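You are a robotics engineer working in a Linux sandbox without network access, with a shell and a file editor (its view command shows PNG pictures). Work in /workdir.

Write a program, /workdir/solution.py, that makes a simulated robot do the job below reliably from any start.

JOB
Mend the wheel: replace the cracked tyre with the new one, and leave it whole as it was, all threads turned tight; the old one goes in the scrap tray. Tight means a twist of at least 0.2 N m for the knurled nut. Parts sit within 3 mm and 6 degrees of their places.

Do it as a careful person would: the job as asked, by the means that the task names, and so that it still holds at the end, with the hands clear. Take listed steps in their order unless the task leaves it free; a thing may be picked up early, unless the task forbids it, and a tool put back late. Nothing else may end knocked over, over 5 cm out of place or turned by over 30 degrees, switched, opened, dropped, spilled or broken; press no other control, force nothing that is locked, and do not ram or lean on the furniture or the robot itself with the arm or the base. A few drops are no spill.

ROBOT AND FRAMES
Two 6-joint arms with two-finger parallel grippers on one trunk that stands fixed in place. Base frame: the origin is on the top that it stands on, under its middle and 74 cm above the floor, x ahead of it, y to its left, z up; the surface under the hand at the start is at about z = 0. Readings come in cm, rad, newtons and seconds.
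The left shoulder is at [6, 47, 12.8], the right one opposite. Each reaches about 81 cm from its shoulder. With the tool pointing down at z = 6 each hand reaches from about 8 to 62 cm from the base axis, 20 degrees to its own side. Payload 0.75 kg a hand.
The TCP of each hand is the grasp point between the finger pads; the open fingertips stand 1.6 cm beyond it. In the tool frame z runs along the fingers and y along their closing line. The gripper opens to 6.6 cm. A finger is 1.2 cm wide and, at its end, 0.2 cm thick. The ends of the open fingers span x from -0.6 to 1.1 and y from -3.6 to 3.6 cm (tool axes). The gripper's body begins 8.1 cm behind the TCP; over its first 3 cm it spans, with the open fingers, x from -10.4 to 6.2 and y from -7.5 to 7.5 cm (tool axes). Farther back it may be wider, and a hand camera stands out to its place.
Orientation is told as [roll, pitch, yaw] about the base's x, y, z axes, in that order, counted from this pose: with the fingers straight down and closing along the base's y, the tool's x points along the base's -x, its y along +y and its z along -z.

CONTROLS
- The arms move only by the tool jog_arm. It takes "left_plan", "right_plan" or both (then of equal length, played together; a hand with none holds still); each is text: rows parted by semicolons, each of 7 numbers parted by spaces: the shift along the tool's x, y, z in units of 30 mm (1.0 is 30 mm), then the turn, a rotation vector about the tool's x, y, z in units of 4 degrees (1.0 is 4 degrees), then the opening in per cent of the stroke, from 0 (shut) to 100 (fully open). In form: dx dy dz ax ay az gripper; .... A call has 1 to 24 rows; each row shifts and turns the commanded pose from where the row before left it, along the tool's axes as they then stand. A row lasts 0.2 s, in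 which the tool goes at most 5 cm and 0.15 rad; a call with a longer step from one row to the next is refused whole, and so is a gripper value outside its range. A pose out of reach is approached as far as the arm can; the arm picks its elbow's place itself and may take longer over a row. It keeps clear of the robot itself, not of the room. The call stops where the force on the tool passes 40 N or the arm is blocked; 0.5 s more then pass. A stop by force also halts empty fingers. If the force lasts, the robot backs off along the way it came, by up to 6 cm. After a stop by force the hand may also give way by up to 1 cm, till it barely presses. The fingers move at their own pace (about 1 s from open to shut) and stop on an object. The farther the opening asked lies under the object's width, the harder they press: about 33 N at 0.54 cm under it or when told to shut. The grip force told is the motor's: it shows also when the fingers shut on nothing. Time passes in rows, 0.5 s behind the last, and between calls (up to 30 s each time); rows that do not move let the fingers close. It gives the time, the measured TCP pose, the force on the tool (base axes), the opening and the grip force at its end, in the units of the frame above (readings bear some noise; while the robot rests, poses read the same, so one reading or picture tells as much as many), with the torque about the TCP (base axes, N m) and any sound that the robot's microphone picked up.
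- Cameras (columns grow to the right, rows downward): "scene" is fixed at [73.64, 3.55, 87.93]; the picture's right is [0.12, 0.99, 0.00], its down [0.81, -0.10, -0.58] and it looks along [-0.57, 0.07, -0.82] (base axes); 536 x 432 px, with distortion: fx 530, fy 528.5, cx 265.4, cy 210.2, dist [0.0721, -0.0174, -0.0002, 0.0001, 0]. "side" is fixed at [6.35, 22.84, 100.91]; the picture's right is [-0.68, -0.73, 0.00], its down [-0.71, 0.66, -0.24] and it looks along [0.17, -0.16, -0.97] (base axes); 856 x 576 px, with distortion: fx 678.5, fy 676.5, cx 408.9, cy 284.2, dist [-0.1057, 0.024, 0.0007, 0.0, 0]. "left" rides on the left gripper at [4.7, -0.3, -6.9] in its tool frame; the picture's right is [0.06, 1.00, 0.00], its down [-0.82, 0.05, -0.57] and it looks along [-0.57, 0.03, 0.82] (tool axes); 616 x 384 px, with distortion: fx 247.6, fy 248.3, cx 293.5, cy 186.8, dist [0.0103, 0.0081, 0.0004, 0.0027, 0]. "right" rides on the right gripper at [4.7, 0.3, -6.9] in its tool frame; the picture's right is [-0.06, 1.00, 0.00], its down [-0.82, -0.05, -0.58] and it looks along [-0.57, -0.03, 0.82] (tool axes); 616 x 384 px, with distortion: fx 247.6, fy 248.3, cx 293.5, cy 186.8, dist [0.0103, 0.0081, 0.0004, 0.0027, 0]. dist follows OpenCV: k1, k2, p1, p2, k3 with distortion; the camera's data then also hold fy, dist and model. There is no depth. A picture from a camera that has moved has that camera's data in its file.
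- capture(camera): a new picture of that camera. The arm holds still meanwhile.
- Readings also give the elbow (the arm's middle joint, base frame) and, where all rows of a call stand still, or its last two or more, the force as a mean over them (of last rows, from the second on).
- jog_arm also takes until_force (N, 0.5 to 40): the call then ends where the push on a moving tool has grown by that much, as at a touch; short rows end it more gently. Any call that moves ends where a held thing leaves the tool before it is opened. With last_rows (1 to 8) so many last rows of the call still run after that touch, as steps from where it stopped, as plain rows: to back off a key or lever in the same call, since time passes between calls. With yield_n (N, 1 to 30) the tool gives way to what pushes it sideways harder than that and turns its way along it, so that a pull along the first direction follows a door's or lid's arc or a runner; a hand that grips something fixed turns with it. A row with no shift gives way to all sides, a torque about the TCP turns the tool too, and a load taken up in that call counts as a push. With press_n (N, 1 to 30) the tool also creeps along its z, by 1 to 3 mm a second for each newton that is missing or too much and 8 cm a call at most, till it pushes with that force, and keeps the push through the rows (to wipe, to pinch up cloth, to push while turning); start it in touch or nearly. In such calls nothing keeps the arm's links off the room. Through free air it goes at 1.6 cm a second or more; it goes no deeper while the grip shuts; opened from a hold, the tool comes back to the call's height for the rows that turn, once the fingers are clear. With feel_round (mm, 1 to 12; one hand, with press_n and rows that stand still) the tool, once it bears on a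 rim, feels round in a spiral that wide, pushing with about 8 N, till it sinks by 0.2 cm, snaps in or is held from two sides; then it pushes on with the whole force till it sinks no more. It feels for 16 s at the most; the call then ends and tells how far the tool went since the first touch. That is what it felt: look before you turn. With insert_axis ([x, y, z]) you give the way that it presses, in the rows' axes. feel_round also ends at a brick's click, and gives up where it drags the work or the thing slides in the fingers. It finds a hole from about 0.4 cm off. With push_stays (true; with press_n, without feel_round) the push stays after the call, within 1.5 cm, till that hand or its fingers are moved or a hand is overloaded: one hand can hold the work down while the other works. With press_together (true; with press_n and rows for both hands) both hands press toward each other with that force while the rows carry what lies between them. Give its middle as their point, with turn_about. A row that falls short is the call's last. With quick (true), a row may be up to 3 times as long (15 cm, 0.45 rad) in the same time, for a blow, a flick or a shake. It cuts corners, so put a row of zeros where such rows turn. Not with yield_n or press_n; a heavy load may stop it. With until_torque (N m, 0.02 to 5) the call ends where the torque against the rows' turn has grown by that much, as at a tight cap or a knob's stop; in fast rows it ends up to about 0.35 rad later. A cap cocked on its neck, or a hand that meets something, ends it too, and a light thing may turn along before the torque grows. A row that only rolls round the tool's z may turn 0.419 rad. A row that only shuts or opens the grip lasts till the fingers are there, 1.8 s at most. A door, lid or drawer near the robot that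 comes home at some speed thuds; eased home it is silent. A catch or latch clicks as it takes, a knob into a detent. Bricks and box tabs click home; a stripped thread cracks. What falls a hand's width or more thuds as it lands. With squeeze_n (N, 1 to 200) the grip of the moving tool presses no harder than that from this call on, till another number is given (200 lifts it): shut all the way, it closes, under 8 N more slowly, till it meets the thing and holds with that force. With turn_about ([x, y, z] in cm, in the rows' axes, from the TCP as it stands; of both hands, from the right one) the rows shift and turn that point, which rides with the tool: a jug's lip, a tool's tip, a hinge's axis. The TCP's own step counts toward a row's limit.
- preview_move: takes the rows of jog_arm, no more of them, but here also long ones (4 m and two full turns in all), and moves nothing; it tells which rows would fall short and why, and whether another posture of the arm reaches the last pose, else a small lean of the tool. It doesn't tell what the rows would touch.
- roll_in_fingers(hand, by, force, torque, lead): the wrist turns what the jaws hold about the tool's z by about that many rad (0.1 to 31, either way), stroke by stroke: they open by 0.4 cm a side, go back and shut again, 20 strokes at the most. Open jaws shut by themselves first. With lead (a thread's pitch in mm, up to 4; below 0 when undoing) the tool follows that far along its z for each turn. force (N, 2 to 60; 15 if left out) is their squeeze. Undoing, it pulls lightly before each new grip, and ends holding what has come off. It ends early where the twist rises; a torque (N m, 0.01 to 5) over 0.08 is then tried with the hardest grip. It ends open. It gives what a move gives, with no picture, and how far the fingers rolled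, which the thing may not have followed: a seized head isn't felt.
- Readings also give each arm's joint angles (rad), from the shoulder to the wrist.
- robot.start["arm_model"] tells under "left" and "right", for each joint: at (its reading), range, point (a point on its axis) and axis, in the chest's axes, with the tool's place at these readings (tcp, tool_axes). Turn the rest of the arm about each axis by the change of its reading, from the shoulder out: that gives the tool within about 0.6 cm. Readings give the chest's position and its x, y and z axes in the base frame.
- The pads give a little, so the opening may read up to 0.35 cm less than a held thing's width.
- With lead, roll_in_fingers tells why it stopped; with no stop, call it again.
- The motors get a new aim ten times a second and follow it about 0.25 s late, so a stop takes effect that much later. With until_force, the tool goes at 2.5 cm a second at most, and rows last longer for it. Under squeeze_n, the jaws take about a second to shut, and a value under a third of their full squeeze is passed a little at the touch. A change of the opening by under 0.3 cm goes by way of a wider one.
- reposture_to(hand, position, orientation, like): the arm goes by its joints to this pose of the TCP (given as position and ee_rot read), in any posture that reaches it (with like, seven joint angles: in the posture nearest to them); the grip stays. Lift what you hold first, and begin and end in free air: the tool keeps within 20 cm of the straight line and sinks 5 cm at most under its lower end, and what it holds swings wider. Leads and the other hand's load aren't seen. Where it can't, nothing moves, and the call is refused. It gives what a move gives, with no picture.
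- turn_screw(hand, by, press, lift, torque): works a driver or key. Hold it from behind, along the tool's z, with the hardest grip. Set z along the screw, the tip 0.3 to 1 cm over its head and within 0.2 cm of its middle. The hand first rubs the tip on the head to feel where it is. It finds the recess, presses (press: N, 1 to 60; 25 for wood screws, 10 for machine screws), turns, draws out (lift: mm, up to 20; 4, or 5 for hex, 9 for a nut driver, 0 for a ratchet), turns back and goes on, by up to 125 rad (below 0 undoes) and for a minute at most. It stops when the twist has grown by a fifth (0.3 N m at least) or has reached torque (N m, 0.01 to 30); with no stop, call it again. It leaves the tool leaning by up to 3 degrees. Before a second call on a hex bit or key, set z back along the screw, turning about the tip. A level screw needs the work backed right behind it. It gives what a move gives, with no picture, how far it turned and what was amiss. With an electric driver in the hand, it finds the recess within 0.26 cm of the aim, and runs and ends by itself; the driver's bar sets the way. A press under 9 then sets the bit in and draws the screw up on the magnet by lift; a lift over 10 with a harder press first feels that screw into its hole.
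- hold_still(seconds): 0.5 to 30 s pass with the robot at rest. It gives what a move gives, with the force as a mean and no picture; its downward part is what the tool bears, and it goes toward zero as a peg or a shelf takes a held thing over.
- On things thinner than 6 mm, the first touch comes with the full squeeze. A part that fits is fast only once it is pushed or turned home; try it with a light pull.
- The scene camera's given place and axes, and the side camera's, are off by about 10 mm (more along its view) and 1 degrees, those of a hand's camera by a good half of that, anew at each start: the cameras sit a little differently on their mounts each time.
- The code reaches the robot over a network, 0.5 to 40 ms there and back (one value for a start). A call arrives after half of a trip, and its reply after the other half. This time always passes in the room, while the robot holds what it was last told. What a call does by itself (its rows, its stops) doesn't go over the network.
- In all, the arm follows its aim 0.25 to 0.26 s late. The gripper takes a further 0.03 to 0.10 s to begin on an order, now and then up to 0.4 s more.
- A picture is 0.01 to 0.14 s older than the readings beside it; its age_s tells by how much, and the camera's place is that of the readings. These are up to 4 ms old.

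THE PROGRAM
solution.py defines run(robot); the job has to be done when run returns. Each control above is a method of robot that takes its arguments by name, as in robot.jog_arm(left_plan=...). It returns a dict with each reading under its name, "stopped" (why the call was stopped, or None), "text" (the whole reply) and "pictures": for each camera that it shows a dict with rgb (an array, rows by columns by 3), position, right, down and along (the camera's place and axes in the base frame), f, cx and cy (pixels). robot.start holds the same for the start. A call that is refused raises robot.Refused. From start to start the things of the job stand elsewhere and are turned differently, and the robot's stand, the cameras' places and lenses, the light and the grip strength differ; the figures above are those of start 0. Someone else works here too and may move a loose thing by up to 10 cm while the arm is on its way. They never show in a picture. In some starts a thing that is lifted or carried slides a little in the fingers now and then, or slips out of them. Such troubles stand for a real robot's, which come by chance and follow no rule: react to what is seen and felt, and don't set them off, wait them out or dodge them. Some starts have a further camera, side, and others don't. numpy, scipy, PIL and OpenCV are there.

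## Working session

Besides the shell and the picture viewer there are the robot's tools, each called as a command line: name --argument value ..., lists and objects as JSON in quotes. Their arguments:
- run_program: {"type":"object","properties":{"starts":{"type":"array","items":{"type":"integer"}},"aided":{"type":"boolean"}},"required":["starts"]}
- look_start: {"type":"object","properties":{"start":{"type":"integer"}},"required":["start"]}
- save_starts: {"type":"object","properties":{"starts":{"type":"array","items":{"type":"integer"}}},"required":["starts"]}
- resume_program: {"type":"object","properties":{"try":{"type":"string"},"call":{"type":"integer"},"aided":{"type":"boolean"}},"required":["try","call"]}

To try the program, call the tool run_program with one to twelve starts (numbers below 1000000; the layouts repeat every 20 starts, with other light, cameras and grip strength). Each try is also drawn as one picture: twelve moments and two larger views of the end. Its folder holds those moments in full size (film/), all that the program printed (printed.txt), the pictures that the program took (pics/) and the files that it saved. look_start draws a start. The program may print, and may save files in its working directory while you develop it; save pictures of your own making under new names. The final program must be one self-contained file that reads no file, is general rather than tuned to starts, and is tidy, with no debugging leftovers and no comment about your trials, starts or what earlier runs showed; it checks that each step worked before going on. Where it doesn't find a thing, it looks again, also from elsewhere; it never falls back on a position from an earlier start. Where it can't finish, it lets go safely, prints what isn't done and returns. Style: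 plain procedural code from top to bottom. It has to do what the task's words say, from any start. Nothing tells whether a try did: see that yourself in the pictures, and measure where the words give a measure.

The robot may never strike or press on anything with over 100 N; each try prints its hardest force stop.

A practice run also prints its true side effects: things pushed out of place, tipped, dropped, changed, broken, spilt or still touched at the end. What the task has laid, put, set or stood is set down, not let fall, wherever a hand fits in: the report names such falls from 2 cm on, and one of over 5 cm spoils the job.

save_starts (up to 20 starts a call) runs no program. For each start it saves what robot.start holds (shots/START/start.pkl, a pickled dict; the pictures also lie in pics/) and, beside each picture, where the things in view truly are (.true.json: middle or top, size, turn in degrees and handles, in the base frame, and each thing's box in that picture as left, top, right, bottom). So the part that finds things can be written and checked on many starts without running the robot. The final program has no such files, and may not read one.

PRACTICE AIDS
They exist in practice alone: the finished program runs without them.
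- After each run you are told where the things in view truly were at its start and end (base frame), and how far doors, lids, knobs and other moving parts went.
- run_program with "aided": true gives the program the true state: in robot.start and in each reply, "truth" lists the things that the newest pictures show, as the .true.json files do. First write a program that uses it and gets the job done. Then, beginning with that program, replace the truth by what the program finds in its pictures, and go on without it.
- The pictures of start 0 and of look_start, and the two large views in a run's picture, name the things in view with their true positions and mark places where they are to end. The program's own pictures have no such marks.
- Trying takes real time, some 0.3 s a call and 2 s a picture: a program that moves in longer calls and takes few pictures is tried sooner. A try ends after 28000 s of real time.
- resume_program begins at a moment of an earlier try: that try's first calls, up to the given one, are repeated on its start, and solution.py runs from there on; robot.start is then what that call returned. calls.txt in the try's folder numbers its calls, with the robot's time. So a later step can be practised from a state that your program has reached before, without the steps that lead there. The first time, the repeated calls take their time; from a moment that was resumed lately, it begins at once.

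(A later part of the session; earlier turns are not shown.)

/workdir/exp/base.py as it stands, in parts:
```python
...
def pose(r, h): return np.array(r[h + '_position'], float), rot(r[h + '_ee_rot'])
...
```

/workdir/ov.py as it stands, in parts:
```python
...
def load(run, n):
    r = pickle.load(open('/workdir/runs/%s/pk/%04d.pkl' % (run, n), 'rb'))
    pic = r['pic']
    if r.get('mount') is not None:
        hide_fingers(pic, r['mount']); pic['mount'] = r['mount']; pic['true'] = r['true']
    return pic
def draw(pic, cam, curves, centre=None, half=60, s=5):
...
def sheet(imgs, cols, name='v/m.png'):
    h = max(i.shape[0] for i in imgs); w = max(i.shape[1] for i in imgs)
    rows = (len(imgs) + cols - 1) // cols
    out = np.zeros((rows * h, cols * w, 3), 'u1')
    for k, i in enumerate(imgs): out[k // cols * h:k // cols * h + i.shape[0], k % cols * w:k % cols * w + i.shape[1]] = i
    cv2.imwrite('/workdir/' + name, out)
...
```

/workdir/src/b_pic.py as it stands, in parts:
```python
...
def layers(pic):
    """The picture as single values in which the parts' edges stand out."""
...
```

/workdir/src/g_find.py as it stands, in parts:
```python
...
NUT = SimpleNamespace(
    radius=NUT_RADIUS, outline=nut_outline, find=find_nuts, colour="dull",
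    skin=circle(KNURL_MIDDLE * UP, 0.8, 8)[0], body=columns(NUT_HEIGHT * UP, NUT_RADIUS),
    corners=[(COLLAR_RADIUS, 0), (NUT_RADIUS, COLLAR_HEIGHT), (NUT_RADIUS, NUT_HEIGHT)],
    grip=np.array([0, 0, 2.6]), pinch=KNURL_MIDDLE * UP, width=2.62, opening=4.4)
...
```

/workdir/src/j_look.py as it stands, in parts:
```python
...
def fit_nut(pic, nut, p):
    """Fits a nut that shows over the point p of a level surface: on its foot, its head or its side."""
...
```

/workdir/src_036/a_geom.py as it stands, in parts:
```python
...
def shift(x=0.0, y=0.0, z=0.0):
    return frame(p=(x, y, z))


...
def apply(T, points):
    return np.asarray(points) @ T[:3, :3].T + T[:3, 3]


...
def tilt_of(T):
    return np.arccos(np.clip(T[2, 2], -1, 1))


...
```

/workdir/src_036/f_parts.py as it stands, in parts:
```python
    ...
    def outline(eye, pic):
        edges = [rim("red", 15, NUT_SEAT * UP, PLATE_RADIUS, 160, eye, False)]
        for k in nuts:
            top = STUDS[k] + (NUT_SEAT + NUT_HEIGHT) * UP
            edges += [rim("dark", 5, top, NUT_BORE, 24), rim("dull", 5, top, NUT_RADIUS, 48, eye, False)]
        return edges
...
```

```bash
cd /workdir && cat src/A_head.txt src/a_geom.py src/b_pic.py src/c_fingers.py src/d_arm.py
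```

```text
"""Mends the wheel: nuts and plate off, cracked tyre into the tray, new tyre on, plate on, nuts on and tight.

The arms are soft and their readings are off, so each hand first measures itself against the wheel, and every
part is placed by fitting its outline to the hand camera's pictures. A part that goes astray is sought and taken again.
"""
from contextlib import suppress
from types import SimpleNamespace

import cv2
import numpy as np
from numpy.linalg import inv, norm
from scipy.spatial.transform import Rotation

UP = np.array([0.0, 0.0, 1.0])
FINGERS_DOWN = np.diag([-1.0, 1.0, -1.0])


# ---------------------------------------------------------------- poses (4 x 4, cm and rad)

def frame(R=np.eye(3), p=(0, 0, 0)):
    T = np.eye(4)
    T[:3, :3], T[:3, 3] = R, p
    return T


def shift(x=0.0, y=0.0, z=0.0):
    return frame(p=(x, y, z))


def turn(rotvec):
    return cv2.Rodrigues(np.array(rotvec, float))[0]


def turn_of(R):
    return Rotation.from_matrix(R).as_rotvec()


def twist(v):
    return frame(turn(v[3:]), v[:3])


def untwist(T):
    return np.r_[T[:3, 3], turn_of(T[:3, :3])]


def apply(T, points):
    return np.asarray(points) @ T[:3, :3].T + T[:3, 3]


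def difference(A, B):
    """Shift and turn, in the axes both are given in, that take pose B to pose A."""
    return np.r_[A[:3, 3] - B[:3, 3], turn_of(A[:3, :3] @ B[:3, :3].T)]


def displaced(T, d):
    return frame(turn(d[3:]) @ T[:3, :3], T[:3, 3] + d[:3])


def spin(angle):
    return frame(turn(angle * UP))


def flat(p, yaw=0.0):
    return shift(*p) @ spin(yaw)


def hand_pose(p, yaw, lean=0.0):
    """Fingers down, the camera looking toward yaw; a lean turns the camera further down."""
    return frame(turn(yaw * UP) @ turn([0, lean, 0]) @ FINGERS_DOWN, p)


def heading(angle):
    return np.array([np.cos(angle), np.sin(angle), 0.0])


def bearing(v):
    return np.arctan2(v[1], v[0])


def wrapped(angle, period=2 * np.pi):
    return (angle + period / 2) % period - period / 2


def aligning(a, b):
    """The least turn that takes direction a to direction b."""
    return Rotation.align_vectors([b], [a])[0].as_matrix()


def tilt_of(T):
    return np.arccos(np.clip(T[2, 2], -1, 1))


def yaw_of(T):
    return bearing(np.cross(T[:3, 1], UP))


def place_of(T):
    return T[:3, 3] * [1, 1, 0]


def at_height(T, z):
    return shift(z=z - T[2, 3]) @ T


def alike(A, B, distance, angle):
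    miss = difference(A, B)
    return bool(norm(miss[:3]) < distance and norm(miss[3:]) < angle)


# ---------------------------------------------------------------- pictures

def camera_pose(pic):
    u, _, vt = np.linalg.svd(np.array([pic["right"], pic["down"], pic["along"]]).T)
    return frame(u @ vt, pic["position"])


def project(pic, points):
    """Pixels of points that are given in the camera's frame."""
    k1, k2, p1, p2, k3 = pic.get("dist", np.zeros(5))
    z = np.maximum(points[..., 2], 1e-2)
    x, y = points[..., 0] / z, points[..., 1] / z
    r2 = np.minimum(x * x + y * y, 3.0)
    s = 1 + r2 * (k1 + r2 * (k2 + r2 * k3))
    u = x * s + 2 * p1 * x * y + p2 * (r2 + 2 * np.minimum(x * x, 3.0))
    v = y * s + p1 * (r2 + 2 * np.minimum(y * y, 3.0)) + 2 * p2 * x * y
    return np.stack([pic["f"] * u + pic["cx"], pic.get("fy", pic["f"]) * v + pic["cy"]], -1)


def sample(image, uv):
    shape = uv.shape[:-1]
    uv = np.clip(uv, -1e4, 1e4).astype("f4").reshape(shape[0], -1, 2)
    values = cv2.remap(image, uv, None, cv2.INTER_LINEAR, borderMode=cv2.BORDER_REPLICATE)
    return values.reshape(shape + image.shape[2:])


def in_picture(pic, uv, margin=2):
    rows, columns = pic["rgb"].shape[:2]
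    u, v = uv[..., 0], uv[..., 1]
    return (u > margin) & (u < columns - 1 - margin) & (v > margin) & (v < rows - 1 - margin)


def layers(pic):
    """The picture as single values in which the parts' edges stand out."""
    if "layers" not in pic:
        r, g, b = cv2.split(cv2.GaussianBlur(pic["rgb"].astype("f4"), (0, 0), 0.6))
        light = (r + g + b) / 3
        pic["layers"] = {"light": light, "dark": -light, "red": r - g, "not red": g - r,
                         "blue": b - r, "not blue": r - b, "dull": np.minimum(r - g, g - r + 25) - 0.15 * light}
    return pic["layers"]


def find_edges(image, uv, normal, reach):
    """How far along each normal the image falls most steeply, and by how much."""
    steps = np.arange(-reach - 1.5, reach + 1.51, 0.5)
    values = sample(image, uv[:, None] + normal[:, None] * steps[None, :, None])
    fall, steps = values[:, :-4] - values[:, 4:], steps[2:-2]
    peak = (fall[:, 1:-1] >= fall[:, :-2]) & (fall[:, 1:-1] > fall[:, 2:])
    score = np.where(peak, fall[:, 1:-1], 0) * np.exp(-0.5 * (steps[1:-1] / (1.2 * reach)) ** 2)
    i, k = np.arange(len(uv)), np.argmax(score, 1) + 1
    a, b, c = fall[i, k - 1], fall[i, k], fall[i, k + 1]
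    fine = np.clip(0.5 * (a - c) / np.minimum(a - 2 * b + c, -1e-6), -1, 1)
    return steps[k] + 0.5 * fine, np.where(peak[i, k - 1], b, 0)


def edge(layer, least, points, along, outward):
    """A piece of outline: the layer falls by at least `least` across it, going outward."""
    return SimpleNamespace(layer=layer, least=least, points=points,
                           along=np.broadcast_to(along, points.shape),
                           outward=np.broadcast_to(outward, points.shape))


def circle(centre, radius, count):
    angles = (np.arange(count) + 0.5) * 2 * np.pi / count
    outward = np.c_[np.cos(angles), np.sin(angles), np.zeros(count)]
    return np.asarray(centre, float) + radius * outward, outward


def rim(layer, least, centre, radius, count, eye=None, facing=None):
    """A level circle; with `facing`, only the part whose wall faces the eye, or faces away."""
    points, outward = circle(centre, radius, count)
    if facing is not None:
        keep = (np.sum((eye - points) * outward, 1) > 0) == facing
        points, outward = points[keep], outward[keep]
    return edge(layer, least, points, np.cross(UP, outward), outward)


def sight_misses(eye, points, cylinder):
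    """Whether the lines from the eye through the points pass by an upright (radius, low, high) cylinder."""
    radius, low, high = cylinder
    rays = points - eye
    ends = np.sort([(z - eye[2]) / (rays[:, 2] + 1e-9) for z in (low, high)], 0)
    nearest = np.clip(-rays[:, :2] @ eye[:2] / (np.sum(rays[:, :2] ** 2, 1) + 1e-9), *ends)
    return norm(eye[:2] + nearest[:, None] * rays[:, :2], axis=1) > radius


def silhouette(layer, least, eye, cylinders):
    """The outer outline of a stack of cylinders."""
    pieces = []
    for radius, low, high in cylinders:
        for z, sense in ((low, -1), (high, 1)):
            points, outward = circle(z * UP, radius, 48)
            pieces.append((points, np.cross(UP, outward), outward + sense * UP))
        if norm(eye[:2]) > 2 * radius:
            heights = np.arange(low + 0.2, high - 0.1, 0.15)
            for side in (1, -1):
                outward = heading(bearing(eye) + side * np.arccos(radius / norm(eye[:2])))
                pieces.append(np.broadcast_arrays(radius * outward + np.outer(heights, UP), UP, outward))
    points, along, outward = (np.concatenate(part) for part in zip(*pieces))
    keep = np.all([sight_misses(eye, points + 0.02 * outward, cylinder) for cylinder in cylinders], 0)
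    return edge(layer, least, points[keep], along[keep], outward[keep])


def match_edges(pic, T, edges, reach):
    """Model points, their edge normals, the edge pixels found, and how many were looked for."""
    found, sought = [(np.zeros((0, 3)), np.zeros((0, 2)), np.zeros((0, 2)))], 0
    for e in edges:
        if len(e.points) == 0:
            continue
        uv = project(pic, apply(T, e.points))
        along = project(pic, apply(T, e.points + 0.01 * e.along)) - uv
        normal = np.c_[along[:, 1], -along[:, 0]] / (norm(along, axis=1)[:, None] + 1e-12)
        outward = project(pic, apply(T, e.points + 0.01 * e.outward)) - uv
        normal *= np.sign(np.sum(outward * normal, 1))[:, None]
        offset, fall = find_edges(layers(pic)[e.layer], uv, normal, reach)
        pixel = uv + normal * offset[:, None]
        seen, good = in_picture(pic, uv), in_picture(pic, pixel) & (fall > e.least)
        if "hidden" in pic:
            seen &= sample(pic["hidden"], uv) == 0
            good &= sample(pic["hidden"], pixel) == 0
        good &= seen
        sought += seen.sum()
        found.append((e.points[good], normal[good], pixel[good]))
    return [np.concatenate(part) for part in zip(*found)] + [sought]


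def fit_pose(views, outline, guess, spread, reaches):
    """Pose of a thing whose outline(eye, pic) lies on the edges in all (picture, camera pose) views.

    `spread` tells how far it may be shifted and turned from the guess.
    """
    T, axes = guess, np.kron(np.eye(2), guess[:3, :3])
    prior = axes.T @ np.diag(1 / np.asarray(spread, float) ** 2) @ axes
    for reach in reaches:
        matches = []
        for pic, camera in views:
            seen = inv(camera) @ T
            matches.append(match_edges(pic, seen, outline(inv(seen)[:3, 3], pic), reach))
        scale = max(0.35, reach / 5)
        for _ in range(4):
            info, pull, misses = np.zeros((6, 6)), np.zeros(6), []
            for (pic, camera), (points, normal, pixel, _) in zip(views, matches):
                seen = inv(camera) @ T
                uv = project(pic, apply(seen, points))
                slope = np.stack([np.sum((project(pic, apply(seen, points + 1e-4 * axis)) - uv) * normal, 1)
                                  for axis in np.eye(3)], 1) * 1e4
                J = np.c_[slope, np.cross(points, slope)]
                miss = np.sum((uv - pixel) * normal, 1)
                weight = 1 / (1 + (miss / scale) ** 2) ** 2 / (2.5 * scale) ** 2
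                info += J.T @ (J * weight[:, None])
                pull += J.T @ (weight * miss)
                misses.append(miss)
            T = T @ twist(-np.linalg.solve(info + prior, pull + prior @ untwist(inv(guess) @ T)))
    hits = int(np.sum(np.abs(np.concatenate(misses)) < 0.9))
    sought = sum(m[3] for m in matches)
    share = hits / max(sought, 1)
    return SimpleNamespace(pose=T, hits=hits, share=share, worth=hits * share, info=info)


def best_of(fits):
    return max(fits, key=lambda fit: fit.worth)


def best_fit(pic, outline, guesses, spread, reaches):
    return best_of(fit_pose([(pic, pic["pose"])], outline, guess, spread, reaches) for guess in guesses)


def hide(pic, points, grow=2):
    """Marks as hidden what lies behind the hull of these points of the camera's frame."""
    mask = pic.setdefault("hidden", np.zeros(pic["rgb"].shape[:2], "u1"))
    hull = cv2.convexHull(np.clip(project(pic, points), -3000, 3000).round().astype("i4"))
    cv2.fillConvexPoly(mask, hull, 255)
    cv2.polylines(mask, [hull], True, 255, 2 * grow + 1)


# ---------------------------------------------------------------- the fingers as the hand's camera sees them

# Straight edges of the finger on the tool's +y side, y counted from its pad: start, direction.
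NEAR_EDGE = np.array([[0.838, 0.173, 1.6], [0.199, 0.439, -1.0]])
TIP_EDGE = np.array([[0.0, 0.009, 1.6], [1.0, -0.062, -0.069]])
FAR_EDGE = np.array([[-0.146, -0.006, 1.6], [-0.363, 0.100, -1.0]])


def finger_line(line, distances, gap, side):
    return (line[0] + np.outer(distances, line[1]) + [0, gap / 2, 0]) * [1, side, 1]


def finger_outline(eye, pic):
    edges = []
    for side in (1, -1):
        for line, distances, outward in ((NEAR_EDGE, np.linspace(0.15, 3.3, 30), [1, 0, 0]),
                                         (TIP_EDGE, np.linspace(-0.05, 0.4, 6), [0, -side, 0]),
                                         (FAR_EDGE, np.linspace(0.15, 5.5, 30), [0, -side, 0])):
            points = finger_line(line, distances, pic["gap"], side)
            edges.append(edge("dark", 8, points, line[1] * [1, side, 1], outward))
    return edges


def hide_fingers(pic, mount):
    for side in (1, -1):
        near = finger_line(NEAR_EDGE, [0, 3.0], pic["gap"], side)
        far = finger_line(FAR_EDGE, [0, 7.0], pic["gap"], side)
        tip = finger_line(NEAR_EDGE, [0], pic["gap"] - 0.35, side)
        root = np.vstack([near[1:], far[1:]])
        hide(pic, apply(inv(mount), np.vstack([near, far, tip])))
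        hide(pic, apply(inv(mount), np.vstack([root, root + [0, 9 * side, 0]])))


def fit_mount(pics, given):
    """Where the camera truly sits on the hand, from the fingers' edges at several openings."""
    views = [(pic, given) for pic in pics]
    spread = [1, 1, 1, 0.02, 0.02, 0.02]
    guesses = [frame(p=given[:3, :3] @ [x, y, z]) for z in (0, -1.2, 1.2)
               for x, y in ((0, 0), (0.7, 0), (-0.7, 0), (0, 0.7), (0, -0.7))]
    best = None
    for guess in guesses:
        fit = fit_pose(views, finger_outline, guess, spread, (20, 12, 6, 3, 2, 2))
        if best is None or fit.hits > best.hits:
            best = fit
        if best.share > 0.85:
            break
    return inv(best.pose) @ given, best.share


# ---------------------------------------------------------------- the arms: where the hand truly is

JOINTS = [0, 1, 3, 4, 5, 6]
# How far the real arm may differ from its model: six joint offsets, the shift of its foot,
# the lengths of upper arm and forearm, and the sag of shoulder and elbow.
ERROR_SPREAD = np.r_[np.radians([1.5, 1.5, 2.0, 3.5, 2.5, 2.5]), 2.0, 2.0, 0.25, 0.15, 0.15, 0.005, 0.005]


def make_arm(start, name):
    model, chest = start["arm_model"][name], np.array(start["chest position"])
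    axes = np.array(model["axis"])[JOINTS]
    u, _, vt = np.linalg.svd(np.array(model["tool_axes"]).T)
    points = np.array(model["point"])[JOINTS] + chest
    arm = SimpleNamespace(
        name=name, side=np.sign(points[0, 1]), at=np.array(model["at"])[JOINTS], points=points,
        axes=axes / norm(axes, axis=1)[:, None], tool=frame(u @ vt, np.array(model["tcp"]) + chest),
        limits=np.array(model["range"])[JOINTS], shoulder=points[1], errors=np.zeros(len(ERROR_SPREAD)),
        sightings=[], residue=np.zeros(6), lag=np.zeros(6), opening=6.6, mount=None)
    take_reading(arm, start)
    arm.aim = arm.q
    return arm


def forward(arm, q):
    """Tool pose, Jacobian and joint places that the model gives for these joint angles."""
    T, axes, points = np.eye(4), [], []
    for axis, point, angle in zip(arm.axes, arm.points, q - arm.at):
        axes.append(T[:3, :3] @ axis)
        points.append(apply(T, point))
        R = turn(axis * angle)
        T = T @ frame(R, point - R @ point)
    T, axes, points = T @ arm.tool, np.array(axes), np.array(points)
    return T, np.vstack([np.cross(axes, T[:3, 3] - points).T, axes.T]), points


def real_forward(arm, q, errors):
    T, J, points = forward(arm, q + errors[:6])
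    upper, fore = points[2] - points[1], points[4] - points[2]
    sag = errors[11] * J[:, 1] * norm((upper + fore)[:2]) / 50 + errors[12] * J[:, 2] * norm(fore[:2]) / 30
    stretch = errors[9] * upper / norm(upper) + errors[10] * fore / norm(fore)
    return displaced(T, sag + np.r_[errors[6:9] + stretch, 0, 0, 0]), J


def solve_joints(model, T, q):
    """Joint angles near q at which model(q) gives the pose T, or None."""
    for _ in range(60):
        reached, J = model(q)[:2]
        miss = difference(T, reached)
        if norm(miss[:3]) < 1e-3 and norm(miss[3:]) < 1e-4:
            return q
        step = np.linalg.solve(J + 1e-9 * np.eye(6), miss)
        q = q + step * min(1.0, 0.3 / np.abs(step).max())
    return None


def take_reading(arm, reply):
    R = Rotation.from_euler("xyz", reply[arm.name + "_ee_rot"]).as_matrix() @ FINGERS_DOWN
    arm.read = frame(R, reply[arm.name + "_position"])
    q = np.array(reply[arm.name + "_joint angles"])[JOINTS]
    finer = solve_joints(lambda q: forward(arm, q), arm.read, q)
    arm.q = finer if finer is not None and np.abs(finer - q).max() < 0.01 else q
    arm.gap = reply[arm.name + "_finger_gap"]
    arm.grip_force = reply[arm.name + "_finger_force"]
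    arm.force = np.array(reply[arm.name + "_ft_force"])


def true_pose(arm, q=None):
    return displaced(real_forward(arm, arm.q if q is None else q, arm.errors)[0], arm.residue)


def joints_for(arm, T, q=None):
    aim = displaced(T, -arm.residue)
    return solve_joints(lambda q: real_forward(arm, q, arm.errors), aim, arm.q if q is None else q)


def learn(arm, T, spread):
    """Takes in that the hand was seen at pose T, and fits the arm's errors to all such sightings."""
    arm.sightings = arm.sightings[:8] + arm.sightings[8:][-16:] + [(arm.q, T, np.asarray(spread))]

    def misses(errors):
        return np.concatenate([difference(real_forward(arm, q, errors)[0], seen) / s
                               for q, seen, s in arm.sightings] + [errors / ERROR_SPREAD])

    for _ in range(2 if len(arm.sightings) < 4 else 1):
        now = misses(arm.errors)
        J = np.array([(misses(arm.errors + 1e-3 * step) - now) * 1e3 for step in np.diag(ERROR_SPREAD)]).T
        arm.errors = arm.errors - np.linalg.lstsq(J, now, rcond=None)[0] * ERROR_SPREAD
    arm.residue = difference(T, real_forward(arm, arm.q, arm.errors)[0])
```

```bash
cd /workdir && cat src/e_move.py src/f_parts.py src/g_find.py src/dbg.py final.py
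```

```text
# ---------------------------------------------------------------- moving

class Stuck(Exception):
    """The job cannot be carried on."""


class Astray(Exception):
    """The part has come to lie somewhere else than it should, and has to be taken again."""


def call(job, control, **arguments):
    reply = getattr(job.robot, control)(**arguments)
    for arm in job.arms.values():
        take_reading(arm, reply)
    job.reply = reply
    DEBUG(job, control, arguments)
    return reply


def row(way, rotvec, opening):
    return np.r_[np.asarray(way) / 3, np.degrees(rotvec) / 4, np.clip(opening / 6.6 * 100, 0, 100)]


def rows_between(A, B, opening, step=3.0):
    rotvec = turn_of(A[:3, :3].T @ B[:3, :3])
    way = B[:3, 3] - A[:3, 3]
    count = int(max(1, np.ceil(norm(way) / step), np.ceil(norm(rotvec) / 0.135)))
    return [row((A[:3, :3] @ turn(rotvec * i / count)).T @ way / count, rotvec / count, opening)
            for i in range(count)]


def play(job, arm, rows, **options):
    for first in range(0, len(rows), 24):
        plan = "; ".join(" ".join(f"{v:.5f}" for v in values) for values in rows[first:first + 24])
        reply = call(job, "jog_arm", **{arm.name + "_plan": plan}, **options)
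        if reply["stopped"]:
            break
    return reply


def still_rows(arm, count=1):
    return [row(np.zeros(3), np.zeros(3), arm.opening)] * count


def friction(arm):
    """How far each joint trails its command while it moves; the shoulder's share grows with the reach."""
    return 1e-3 * np.array([1.5, 0.25 * norm((arm.read[:3, 3] - arm.shoulder)[:2]), 5.5, 2.0, 2.0, 1.5])


def move(job, arm, T, step=3.0, touching=False, **options):
    """One straight move of the hand to the true pose T, with the joints' friction taken up beforehand.

    In free air what the hand falls short is made good by the next move. While touching it is not:
    the soft arm then presses in step with how far its aim lies beyond what it touches.
    """
    before, goal = arm.q, joints_for(arm, within_reach(arm, T))
    if goal is None:
        raise Stuck(f"the {arm.name} hand cannot reach {T[:3, 3].round()}")
    (A, first), (B, last) = forward(arm, arm.aim)[:2], forward(arm, goal)[:2]
    way, trail = difference(B, A), friction(arm)
    rates = [np.linalg.solve(J, way) for J in (first, last)]
    leads = [np.where(np.abs(rate) > 0.002, np.sign(rate) * trail - arm.lag, 0) for rate in rates]
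    ahead, end = forward(arm, arm.aim + leads[0])[0], forward(arm, goal + leads[1])[0]
    rows = rows_between(A, ahead, arm.opening) + rows_between(ahead, end, arm.opening, step)
    reply = play(job, arm, rows + still_rows(arm, 2 if norm(way) > 1.5 else 1), **options)
    MOVES(arm.name, arm.aim, arm.lag, leads, goal, before, arm.q, touching, reply["stopped"], rates, trail, arm.force, options, _N[0])  #D
    if reply["stopped"]:
        arm.aim, arm.lag = arm.q, np.zeros(6)
    elif touching:
        arm.aim, arm.lag = goal, arm.lag + leads[1]
    else:
        moved = (np.abs(arm.q - before) > 0.004) & (np.abs(rates[1]) > 0.004)
        left = np.clip(arm.lag + leads[1] + goal - arm.q, -trail, trail)
        arm.aim, arm.lag = arm.q, np.where(moved, np.sign(rates[1]) * trail, left)
    if any(part.held is not None and part.arm is arm and arm.gap < part.kind.width - 0.6 for part in job.parts):
        raise Astray
    return reply


def settle(job, arm, T, within=0.08, tries=8):
    for _ in range(tries):
        miss = difference(T, true_pose(arm))
        if norm(miss[:2]) < within and abs(miss[2]) < 2 * within and norm(miss[3:]) < 0.012:
            break
        move(job, arm, T)


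def set_fingers(job, arm, opening, **options):
    arm.opening = opening
    return play(job, arm, still_rows(arm), **options)


def open_fingers(job, arm, opening):
    set_fingers(job, arm, opening)
    arm.aim = arm.q


def wrist_roll(arm):
    """How far the wrist is turned anticlockwise from its middle."""
    return np.sign(arm.axes[5, 2]) * arm.q[5]


def wind(job, arm, roll, rate=0.41, **options):
    """Sets the fingers, then turns the wrist alone to this roll. Tells how far it turned."""
    before = wrist_roll(arm)
    count = int(np.ceil(abs(roll - before) / rate))
    rows = [row(np.zeros(3), (before - roll) / max(count, 1) * UP, arm.opening)] * count
    play(job, arm, still_rows(arm) + rows, **options)
    arm.aim = np.r_[arm.aim[:5], arm.q[5]]
    return wrist_roll(arm) - before


def picture(job, arm):
    pic = job.robot.capture(camera=arm.name)["pictures"][arm.name]
    pic["gap"] = arm.gap
    if arm.mount is not None:
        hide_fingers(pic, arm.mount)
        pic["pose"] = true_pose(arm) @ arm.mount
    DEBUG(job, "picture", dict(arm=arm, pic=pic))
    return pic


# ---------------------------------------------------------------- the parts, each in its own axes from the middle of its foot

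NUT_HEIGHT, NUT_RADIUS, NUT_BORE, PITCH = 2.69, 1.322, 0.424, 0.125
COLLAR_HEIGHT, COLLAR_RADIUS, KNURL_MIDDLE = 1.6, 0.8, 2.15
PLATE_RADIUS, PLATE_THICKNESS, HOLE_RADIUS, STUD_RADIUS = 6.6, 0.5, 0.5, 0.38
TYRE_RADIUS, TYRE_HEIGHT, RING_RADIUS = 7.6, 3.0, 6.4
TRAY_HALF, TRAY_HEIGHT, TRAY_FLOOR = 9.5, 3.0, 0.4
STUDS = [4.0 * heading(angle) for angle in np.radians([0, 120, 240])]
TYRE_SEAT, PLATE_SEAT, NUT_SEAT, THREAD_TOP, STUD_TOP = 5.8, 8.8, 9.3, 10.0, 10.6


def nut_outline(eye, pic):
    shape = [(COLLAR_RADIUS, 0, COLLAR_HEIGHT), (NUT_RADIUS, COLLAR_HEIGHT, NUT_HEIGHT)]
    ends = [z for z, shown in ((NUT_HEIGHT, eye[2] > NUT_HEIGHT + 3), (0, eye[2] < -3)) if shown]
    return [silhouette("dull", 3, eye, shape)] + [rim("dark", 2, z * UP, NUT_BORE, 24) for z in ends]


def stud_outline(eye, pic):
    """The far half of a stud's end, and its two flanks, against the plate."""
    top = STUD_TOP - NUT_SEAT
    flanks = [heading(bearing(eye) + side * np.pi / 2) for side in (1, -1)]
    return [rim("not red", 10, top * UP, 0.335, 40, eye, False)] + \
        [edge("not red", 10, STUD_RADIUS * out + np.outer(np.linspace(0.6, 1.1, 5), UP), UP, out) for out in flanks]


def plate_outline(eye, pic):
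    top = PLATE_THICKNESS * UP
    holes = [rim("not red", 15, stud + top, HOLE_RADIUS, 20) for stud in STUDS]
    return [rim("red", 15, top, PLATE_RADIUS, 160, eye, False),
            rim("red", 15, 0 * UP, PLATE_RADIUS, 80, eye, True)] + holes


def new_tyre_outline(eye, pic):
    return [rim("not blue", 15, TYRE_HEIGHT * UP, RING_RADIUS, 160),
            rim("blue", 15, 2.5 * UP, TYRE_RADIUS, 120, eye, False)]


def old_tyre_outline(eye, pic):
    return [rim("light", 15, TYRE_HEIGHT * UP, RING_RADIUS, 160)]


def tray_outline(eye, pic):
    edges = []
    for angle in np.arange(4) * np.pi / 2:
        out, along = heading(angle), heading(angle + np.pi / 2)
        z = TRAY_HEIGHT if eye @ out < TRAY_HALF else 0
        points = TRAY_HALF * out + z * UP + np.outer(np.linspace(-8, 8, 40), along)
        edges.append(edge("red", 10, points, along, out))
    return edges


def wheel_outline(nuts):
    """The outline of the wheel with its plate on, and with nuts screwed home on these studs."""
    def outline(eye, pic):
        edges = [rim("red", 15, NUT_SEAT * UP, PLATE_RADIUS, 160, eye, False)]
        for k in nuts:
            top = STUDS[k] + (NUT_SEAT + NUT_HEIGHT) * UP
            edges += [rim("dark", 5, top, NUT_BORE, 24), rim("dull", 5, top, NUT_RADIUS, 48, eye, False)]
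        return edges
    return outline


# ---------------------------------------------------------------- finding things

def colours(pic):
    """Which pixels have the colour of the plate, the tray, the new tyre or the table, and which none."""
    if "colours" not in pic:
        r, g, b = cv2.split(np.log(cv2.GaussianBlur(pic["rgb"].astype("f4"), (0, 0), 0.8) + 8))
        u, v = r - g, b - g
        masks = {"red": (u > 0.3) & (v > -0.55 * u), "orange": (u > 0.25) & (v <= -0.55 * u),
                 "blue": (v - u > 0.35) & (v > 0.1), "table": (u < -0.04) & (v < -0.02) & (u + v < -0.2)}
        masks["grey"] = ~np.any(list(masks.values()), 0)
        masks["rubber"] = masks["grey"] & (g < np.median(np.append(g[masks["table"]], g.mean())))
        masks["table"] &= g > np.log(45)
        masks["dull"] = masks["grey"] | (g <= np.log(45))
        pic["colours"] = {name: mask.astype("f4") for name, mask in masks.items()}
    return pic["colours"]


def colour_at(pic, colour, points):
    """Whether the picture has the colour at these points, and whether it shows them at all."""
    local = apply(inv(pic["pose"]), points)
    uv = project(pic, local)
    shown = in_picture(pic, uv) & (local[..., 2] > 0.5 * norm(local, axis=-1))
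    if "hidden" in pic:
        shown &= sample(pic["hidden"], uv) == 0
    return sample(colours(pic)[colour], uv) * shown, shown.astype("f4")


def grid(centre, half, cell):
    steps = np.arange(-round(half / cell), round(half / cell) + 1) * cell
    return np.stack(np.meshgrid(steps, steps, [0.0], indexing="ij"), -1)[:, :, 0] + centre


def peaks(score, points, least, apart, count):
    """Up to so many of the highest scores, with their places on the table, best first and well apart."""
    found = []
    while len(found) < count and score.max() > least:
        best = np.unravel_index(np.argmax(score), score.shape)
        found.append((float(score[best]), points[best] * [1, 1, 0]))
        score = np.where(norm(points - points[best], axis=-1) < apart, least, score)
    return found


def find_discs(pic, colour, z, has, has_not, centre, within, cell=0.25):
    """Scores and middles, best first, of level patterns of rings that have a colour and rings that have not."""
    size = max(outer for _, outer in has + has_not)
    points = grid([centre[0], centre[1], z], within + size, cell)
    there, shown = colour_at(pic, colour, points)
    radius = norm(grid(np.zeros(3), size, cell), axis=-1)
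    score = 0
    for sign, rings in ((1, has), (-1, has_not)):
        kernel = sum((radius >= inner) & (radius <= outer) for inner, outer in rings).astype("f4")
        hits, seen = (cv2.filter2D(image.astype("f4"), -1, kernel / kernel.sum()) for image in (there, shown))
        score = score + sign * hits / (seen + 0.1)
    score[norm(points[..., :2] - np.asarray(centre)[:2], axis=-1) > within] = -1
    return peaks(score, points, 0.25, has[-1][1], 6)


def find_plates(pic, z, centre, within):
    return find_discs(pic, "red", z + PLATE_THICKNESS, [(5.2, 6.5), (0, 2.5)], [(6.9, 8.5)], centre, within)


def find_new_tyres(pic, z, centre, within):
    return find_discs(pic, "blue", z + 2.8, [(6.5, 7.5)], [(2.5, 6.1), (9.0, 10.0)], centre, within)


def find_old_tyres(pic, z, centre, within):
    return find_discs(pic, "rubber", z + 2.8, [(6.6, 7.5)], [(5.8, 6.3), (9.0, 10.0)], centre, within)


def find_trays(pic, centre, within):
    return find_discs(pic, "orange", 2.0, [(7.0, 9.5)], [(11.0, 14.0)], centre, within)


def find_nuts(pic, z, centre, within):
    return find_discs(pic, "grey", z + KNURL_MIDDLE, [(0, 1.2)], [(1.9, 2.7)], centre, within, 0.12)


def turned_to_studs(pic, pose, z):
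    """The pose, turned so that the places of the studs, at this height, are where the plate's red is broken."""
    angles = np.radians(np.arange(0, 120, 2.0))
    patches = np.vstack([circle(stud + z * UP, 0.3, 6)[0] for stud in STUDS])
    red, shown = colour_at(pic, "red", np.array([apply(pose @ spin(angle), patches) for angle in angles]))
    breaks = (shown - red).sum(1) / (shown.sum(1) + 1)
    weights = np.where(breaks > 0.7 * breaks.max(), breaks, 0)
    return pose @ spin(np.angle(np.sum(weights * np.exp(3j * angles))) / 3)


def columns(tops, radius):
    return np.c_[np.reshape(tops, (-1, 3)), np.full(np.size(tops) // 3, radius)]


# What is needed to find and handle each kind of part. `skin` are points on it that have its colour, `body` is
# its bulk as the tops and radii of columns, and `corners` are the radii and heights of the edges it can rest on.
# `grip` is the place of the TCP, and `pinch` that of the fingertips when they come aslant: ahead, aside and up.
NUT = SimpleNamespace(
    radius=NUT_RADIUS, outline=nut_outline, find=find_nuts, colour="dull",
    skin=circle(KNURL_MIDDLE * UP, 0.8, 8)[0], body=columns(NUT_HEIGHT * UP, NUT_RADIUS),
    corners=[(COLLAR_RADIUS, 0), (NUT_RADIUS, COLLAR_HEIGHT), (NUT_RADIUS, NUT_HEIGHT)],
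    grip=np.array([0, 0, 2.6]), pinch=KNURL_MIDDLE * UP, width=2.62, opening=4.4)
PLATE = SimpleNamespace(
    radius=PLATE_RADIUS, outline=plate_outline, find=find_plates, colour="red",
    skin=circle(0.5 * UP, 5.7, 24)[0], body=np.array([[0, 0, PLATE_THICKNESS, PLATE_RADIUS], [0, 0, 2.1, 1.0]]),
    corners=[(PLATE_RADIUS, 0)], grip=np.array([0, 0, 2.3]), pinch=1.35 * UP, width=1.92, opening=4.0)
NEW_TYRE = SimpleNamespace(
    radius=TYRE_RADIUS, outline=new_tyre_outline, find=find_new_tyres, colour="blue",
    skin=circle(2.8 * UP, 7, 24)[0], body=columns(circle(TYRE_HEIGHT * UP, 6.75, 36)[0], 0.9),
    corners=[(TYRE_RADIUS, 0.3), (RING_RADIUS, 0)], grip=np.array([0.37, 6.6, 2.0]), pinch=np.array([0, 6.6, 1.4]),
    width=1.88, opening=3.8)
OLD_TYRE = SimpleNamespace(**{**vars(NEW_TYRE), "outline": old_tyre_outline, "find": find_old_tyres, "colour": "grey",
                              "skin": np.vstack([circle(z * UP, 7, 24)[0] for z in (0.4, 2.8)])})


def foot_height(kind, tilt):
    """How far the middle of a tilted part's foot is above its lowest point."""
    return max(radius * abs(np.sin(tilt)) - z * np.cos(tilt) for radius, z in kind.corners)


import pickle, os, sys, copy, time
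np.set_printoptions(precision=2, suppress=True, linewidth=200)
_F = [None]
PICS = []
def say(*a):
    if _F[0] is None: _F[0] = open('dbg.txt', 'w')
    print(*a, file=_F[0], flush=True)
def dg(v): return np.r_[v[:3], np.degrees(v[3:])]
_N = [0]
KINDS = ('NUT', 'PLATE', 'NEW_TYRE', 'OLD_TYRE')
def DEBUG(job, control, a):
    _N[0] += 1
    if control == 'picture':
        pic = {k: v for k, v in a['pic'].items() if k not in ('layers', 'hidden', 'colours')}
        arm = a['arm']
        rec = dict(n=_N[0], pic=pic, tag=getattr(job, 'tag', ''))
        if arm is not None: rec.update(h=arm.name, q=arm.q, mount=arm.mount, true=true_pose(arm))
        os.makedirs('pk', exist_ok=True); pickle.dump(rec, open('pk/%04d.pkl' % _N[0], 'wb'))
        say('#%d picture' % _N[0], arm.name if arm else '')
        return
    r = job.reply
    h = a.get('hand') or ('left' if 'left_plan' in a else 'right' if 'right_plan' in a else getattr(job, 'lasth', 'left'))
    job.lasth = h
    arm = job.arms[h]; T = true_pose(arm)
    opts = {k: v for k, v in a.items() if not k.endswith('_plan') and k != 'hand'}
    extra = [l for l in r['text'].split('\n') if not l.startswith(('clock', 'left_', 'right_', 'chest', 'left joints', 'right joints'))]
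    say('#%d t=%.1f %s %s' % (_N[0], r['clock'], control[:4], h[0]), T[:3, 3], 'yaw %.1f' % np.degrees(bearing(-T[:3, 0])), 'lean', np.degrees(T[:2, 2]).round(1), 'F', arm.force, 'T', r[h + '_ft_torque'], 'gap', arm.gap, arm.grip_force, opts or '', ' | '.join(l for l in extra if not l.startswith(('stops so far', 'hardest press'))))
def save_state(job, name):
    job.calls = _N[0]
    d = {k: v for k, v in vars(job).items() if k not in ('robot', 'reply')}
    class P(pickle.Pickler):
        def persistent_id(self, o):
            for k in KINDS:
                if o is globals()[k]: return k
    with open(name + '.pkl', 'wb') as f: P(f).dump(d)
    say('STATE', name, 'after call', _N[0])
def load_state(robot, path):
    class U(pickle.Unpickler):
        def persistent_load(self, k): return globals()[k]
    job = SimpleNamespace(**U(open('/workdir/runs/' + path + '.pkl', 'rb')).load()); job.robot = robot
    _N[0] = job.calls
    for p in job.parts: p.grip_side = getattr(p, 'grip_side', 1)
    for a in job.arms.values(): a.lag = getattr(a, 'lag', np.zeros(6))
    call(job, 'hold_still', seconds=0.5)
    for a in job.arms.values(): a.aim = getattr(a, 'aim', a.q)
    return job
def true_things(job, name=None):
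    if not job.robot.start.get('truth'): return ''
    t = job.robot.capture(camera='scene').get('truth') or []; _N[0] += 1
    return [(x['name'][:9], x.get('centre'), x.get('yaw'), x.get('tilt')) for x in t if 'centre' in x and (name is None or name in x['name'])]
RESUME = None
def checkpoint(job, name): save_state(job, name)
def MOVES(*a):
    with open('moves.pkl', 'ab') as f: pickle.dump(a, f)
"""Builds the hand-in file from src/, without the lines that only serve debugging."""
import glob, re, sys
lines = [l for f in sorted(glob.glob('src/[a-y]_*.py')) for l in open(f).read().split('\n')[:-1]]
out, under = [], None
for l in lines:
    indent = len(l) - len(l.lstrip())
    if l.rstrip().endswith('#D') or l.lstrip().startswith('DEBUG('):
        under = indent if l.lstrip().startswith('if ') and l.split('#D')[0].rstrip().endswith(':') else None
        continue
    if under is not None and indent == under + 1:
        l = l[1:]
    else:
        under = None
    out.append(l)
text = open('src/A_head.txt').read() + '\n'.join(out) + '\n'
assert not re.search(r'\b(say|DEBUG|checkpoint|MOVES|RESUME|true_things|truth)\b', text)
open(sys.argv[1] if len(sys.argv) > 1 else 'solution.py', 'w').write(text)
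```

```bash
cd /workdir && ls runs | tail -8; cat ev.sh sh.sh ov.py t16.py; grep -v "^#.* jog_\|^#.* hold\|    down" runs/045_start26/dbg.txt | cut -c1-200 | tail -60
```

```text
044_start29
044_start30
044_start31
044_start36
044_start38
045_start26
046_start25
047_start31
#!/bin/bash
# events of a run
for d in runs/$1_*; do echo "== ${d#runs/} $(grep OVER $d/dbg.txt | awk '{printf "%s%s ", substr($3,1,1), $2}')"; grep -E "TESTDROP|ASTRAY|SEARCH|STUCK|Traceback|Error|thud|a crack|cracks|blocked|passed|NOTE" $d/dbg.txt | sed -E "s/the commanded pose.*//; s/\[\('.*//" | cut -c1-${2:-200}; done
#!/bin/bash
sed -E "s/ t=[0-9.]+ (jog_|hold)//; s/\{'until_force': ([0-9]+)\}/uf\1/; s/stopped in row ([0-9]+) \([a-z]+ hand\): (.{28}).*/STOP\1 \2/; s/ T \[[^]]*, ([-0-9.]+)\]/ Tz \1/; s/  +/ /g; s/\[ /[/g; s/ \]/]/g" | grep -v picture | cut -c1-${1:-150}
"""offline helpers: load the library and recorded pictures, draw overlays"""
import pickle, glob, os
src = ''.join(open(f).read() for f in sorted(glob.glob('/workdir/src/[a-y]_*.py')))
exec(src)
np.set_printoptions(precision=3, suppress=True, linewidth=200)
def DEBUG(*a): pass
def say(*a): print(*a)
def dg(v): return np.r_[v[:3], np.degrees(v[3:])]
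def load(run, n):
    r = pickle.load(open('/workdir/runs/%s/pk/%04d.pkl' % (run, n), 'rb'))
    pic = r['pic']
    if r.get('mount') is not None:
        hide_fingers(pic, r['mount']); pic['mount'] = r['mount']; pic['true'] = r['true']
    return pic
def draw(pic, cam, curves, centre=None, half=60, s=5):
    img = cv2.resize(pic['rgb'][..., ::-1], None, fx=s, fy=s, interpolation=cv2.INTER_CUBIC)
    for pts, col in curves:
        uv = (project(pic, apply(inv(cam), pts)) + .5) * s - .5
        for u, v in uv:
            if abs(u) < 1e4 and abs(v) < 1e4: cv2.circle(img, (int(round(u)), int(round(v))), 1, col, -1)
    if centre is not None:
        u, v = (project(pic, apply(inv(cam), np.array(centre, float)[None]))[0] * s).astype(int)
        P = 2000; img = cv2.copyMakeBorder(img, P, P, P, P, cv2.BORDER_CONSTANT)
        u, v = np.clip(u, -1000, 616 * s + 1000), np.clip(v, -1000, 384 * s + 1000)
        img = img[P + v - half * s:P + v + half * s, P + u - half * s:P + u + half * s]
    return img
def sheet(imgs, cols, name='v/m.png'):
    h = max(i.shape[0] for i in imgs); w = max(i.shape[1] for i in imgs)
    rows = (len(imgs) + cols - 1) // cols
    out = np.zeros((rows * h, cols * w, 3), 'u1')
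    for k, i in enumerate(imgs): out[k // cols * h:k // cols * h + i.shape[0], k % cols * w:k % cols * w + i.shape[1]] = i
    cv2.imwrite('/workdir/' + name, out)
G, Y, C = (0, 255, 0), (0, 255, 255), (255, 255, 0)
def state(path):
    class U(pickle.Unpickler):
        def find_class(self, m, n):
            return super().find_class(m, n)
        def persistent_load(self, k): return globals()[k]
    return SimpleNamespace(**U(open('/workdir/runs/' + path + '.pkl', 'rb')).load())
from ov import *
import sys
run, st = sys.argv[1:3]; ns=[int(a) for a in sys.argv[3:]]
job=state(run+'/'+st); part=min([p for p in job.nuts if not p.fitted or p.pose[2,3]>9.5], key=lambda p: -p.pose[2,3]); ims=[]; ims2=[]
for n in ns:
    pic=load(run,n); ok=see_loose(job,pic,part,place_of(part.pose),12)
    E=part.kind.outline(apply(inv(part.pose),pic['pose'][:3,3]),pic)
    ims.append(draw(pic,pic['pose'],[(apply(part.pose,e.points),G) for e in E],apply(part.pose,1.5*UP),50,4))
    p2=dict(pic); L=layers(pic)['dull']; p2['rgb']=np.repeat(np.clip(255+L*6,0,255).astype('u1')[...,None],3,2)
    ims2.append(draw(p2,pic['pose'],[],apply(part.pose,1.5*UP),50,4))
sheet(ims+ims2,len(ns))
     cand 91 0.90 [ 13.06 -18.16   1.06] tilt 75.7
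   found nut 91 0.90 [ 13.06 -18.16   1.06] tilt 75.7
   grip right [ 15.16 -18.36   2.54] yaw 175 lean 20 -7.5
#250 picture right
     cand 64 0.54 [ 13.02 -18.14   0.95] tilt 75.8
     cand 60 0.52 [ 12.83 -18.13   0.74] tilt 72.3
     cand 17 0.00 [ 24.21 -10.43   1.31] tilt 90.1
     cand 44 0.44 [ 17.31 -18.23   1.32] tilt 89.9
     cand 32 0.28 [ 11.58 -18.23   0.74] tilt 72.4
     cand 40 0.00 [ 12.97 -18.39   0.79] tilt 72.0
   SEARCH nut [('new tyre', [25.6, -27.2, 1.5], -141.0, 0), ('clamp pla', [26.5, -4.5, 9.9], -90.0, 0), ('knurled n', [11.9, -17.6, 1.3], 90.0, 90), ('knurled n', [47.1, 29.4, 1.4], 132.0, 0), ('knurl
#254 picture right
     cand 90 0.89 [ 13.09 -18.2    0.99] tilt 75.5
   found nut 90 0.89 [ 13.09 -18.2    0.99] tilt 75.5
   grip right [ 15.19 -18.36   2.48] yaw 176 lean 20 -7.5
#257 picture right
     cand 64 0.54 [ 13.01 -18.18   0.96] tilt 75.6
     cand 66 0.57 [ 12.83 -18.24   0.78] tilt 72.2
     cand 32 0.00 [ 13.65 -17.79  -0.01] tilt 0.2
     cand 45 0.45 [ 17.29 -18.27   1.33] tilt 89.8
     cand 53 0.00 [ 15.73 -18.81   1.3 ] tilt 90.1
   SEARCH nut [('new tyre', [25.6, -27.2, 1.5], -141.0, 0), ('clamp pla', [26.5, -4.5, 9.9], -90.0, 0), ('knurled n', [11.9, -17.6, 1.3], 90.0, 90), ('knurled n', [47.1, 29.4, 1.4], 132.0, 0), ('knurl
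#261 picture right
     cand 94 0.93 [ 13.1  -18.19   0.95] tilt 75.4
   found nut 94 0.93 [ 13.1  -18.19   0.95] tilt 75.4
   grip right [ 15.2  -18.33   2.44] yaw 176 lean 20 -7.5
#264 picture right
     cand 64 0.54 [ 13.03 -18.14   0.91] tilt 75.4
     cand 54 0.47 [ 12.78 -18.26   0.77] tilt 72.1
     cand 42 0.42 [ 17.3  -18.25   1.33] tilt 90.0
     cand 57 0.46 [ 15.75 -17.66   1.3 ] tilt 90.2
     cand 27 0.00 [ 14.91 -17.54   0.74] tilt 72.1
   SEARCH nut [('new tyre', [25.6, -27.2, 1.5], -141.0, 0), ('clamp pla', [26.5, -4.5, 9.9], -90.0, 0), ('knurled n', [11.9, -17.6, 1.3], 90.0, 90), ('knurled n', [47.1, 29.4, 1.4], 132.0, 0), ('knurl
#268 picture right
     cand 90 0.89 [ 13.12 -18.16   0.87] tilt 75.3
   found nut 90 0.89 [ 13.12 -18.16   0.87] tilt 75.3
   grip right [ 15.23 -18.3    2.36] yaw 176 lean 20 -7.6
#271 picture right
     cand 65 0.55 [ 13.04 -18.1    0.9 ] tilt 75.5
     cand 58 0.50 [ 12.81 -18.09   0.76] tilt 72.1
     cand 43 0.43 [ 17.32 -18.19   1.32] tilt 89.9
     cand 43 0.00 [ 12.97 -18.32   0.75] tilt 72.2
     cand 40 0.00 [ 13.15 -17.7    2.7 ] tilt 179.9
   SEARCH nut [('new tyre', [25.6, -27.2, 1.5], -141.0, 0), ('clamp pla', [26.5, -4.5, 9.9], -90.0, 0), ('knurled n', [11.9, -17.6, 1.3], 90.0, 90), ('knurled n', [47.1, 29.4, 1.4], 132.0, 0), ('knurl
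#275 picture right
     cand 93 0.92 [ 13.1  -18.19   0.84] tilt 75.2
   found nut 93 0.92 [ 13.1  -18.19   0.84] tilt 75.2
   grip right [ 15.2  -18.32   2.34] yaw 176 lean 20 -7.4
#278 picture right
     cand 64 0.54 [ 13.04 -18.11   0.89] tilt 75.3
     cand 64 0.55 [ 12.85 -18.18   0.77] tilt 72.2
     cand 38 0.32 [ 11.63 -17.76   0.75] tilt 72.1
     cand 42 0.42 [ 17.32 -18.2    1.33] tilt 89.9
     cand 53 0.00 [ 15.76 -18.77   1.3 ] tilt 90.2
     cand 38 0.31 [ 13.05 -17.28   1.3 ] tilt 90.0
   SEARCH nut [('new tyre', [25.6, -27.2, 1.5], -141.0, 0), ('clamp pla', [26.5, -4.5, 9.9], -90.0, 0), ('knurled n', [11.9, -17.6, 1.3], 90.0, 90), ('knurled n', [47.1, 29.4, 1.4], 132.0, 0), ('knurl
#282 picture right
     cand 86 0.84 [ 13.1  -18.2    0.83] tilt 75.1
   found nut 86 0.84 [ 13.1  -18.2    0.83] tilt 75.1
STUCK the nut could not be picked up [('new tyre', [25.6, -27.2, 1.5], -141.0, 0), ('clamp pla', [26.5, -4.5, 9.9], -90.0, 0), ('knurled n', [11.9, -17.6, 1.3], 90.0, 90), ('knurled n', [47.1, 29.4, 1
```

```bash
cd /workdir && cat > t20.py <<'EOF'
from ov import *
import sys
run=sys.argv[1]; ims=[]; ims2=[]; full=[]
P=np.array([float(a) for a in sys.argv[2].split(',')])
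for n in sys.argv[3:]:
    pic=load(run,int(n))
    nut=SimpleNamespace(kind=NUT,pose=shift(*P))
    fit=fit_nut(pic,nut,P*[1,1,0]); print(n,fit.hits,fit.share,fit.pose[:3,3],np.degrees(tilt_of(fit.pose)))
    E=NUT.outline(apply(inv(fit.pose),pic['pose'][:3,3]),pic)
    ims.append(draw(pic,pic['pose'],[(apply(fit.pose,e.points),G) for e in E],P,50,4))
    p2=dict(pic); L=layers(pic)['dull']; p2['rgb']=np.repeat(np.clip(255+L*6,0,255).astype('u1')[...,None],3,2)
    ims2.append(draw(p2,pic['pose'],[],P,50,4))
    full.append(cv2.resize(pic['rgb'][...,::-1],(400,250)))
sheet(ims+ims2+full,len(ims))
EOF
python3 t20.py 045_start26 11.9,-17.7,1.3 275 278; grep -n "^#27[5-8]" runs/045_start26/dbg.txt | cut -c1-200
```

```text
275 22 0 [ 13.315 -16.181   0.783] 72.27893122813246
278 19 0 [  9.982 -18.879   0.776] 72.18802793333917
336:#275 picture right
340:#276 t=466.7 jog_ r [ 13.91 -19.77  17.87] yaw 129.0 lean [-0.3 -0.3] F [ 0.4 -2.4  0. ] T [0.12, -0.02, -0.01] gap 4.36 0.2  
341:#277 t=469.2 jog_ r [ 15.14 -18.3   16.18] yaw 176.2 lean [0.1 0. ] F [-1.6 -2.5 -0.2] T [-0.11, -0.01, -0.04] gap 4.36 0.0  
342:#278 picture right
```

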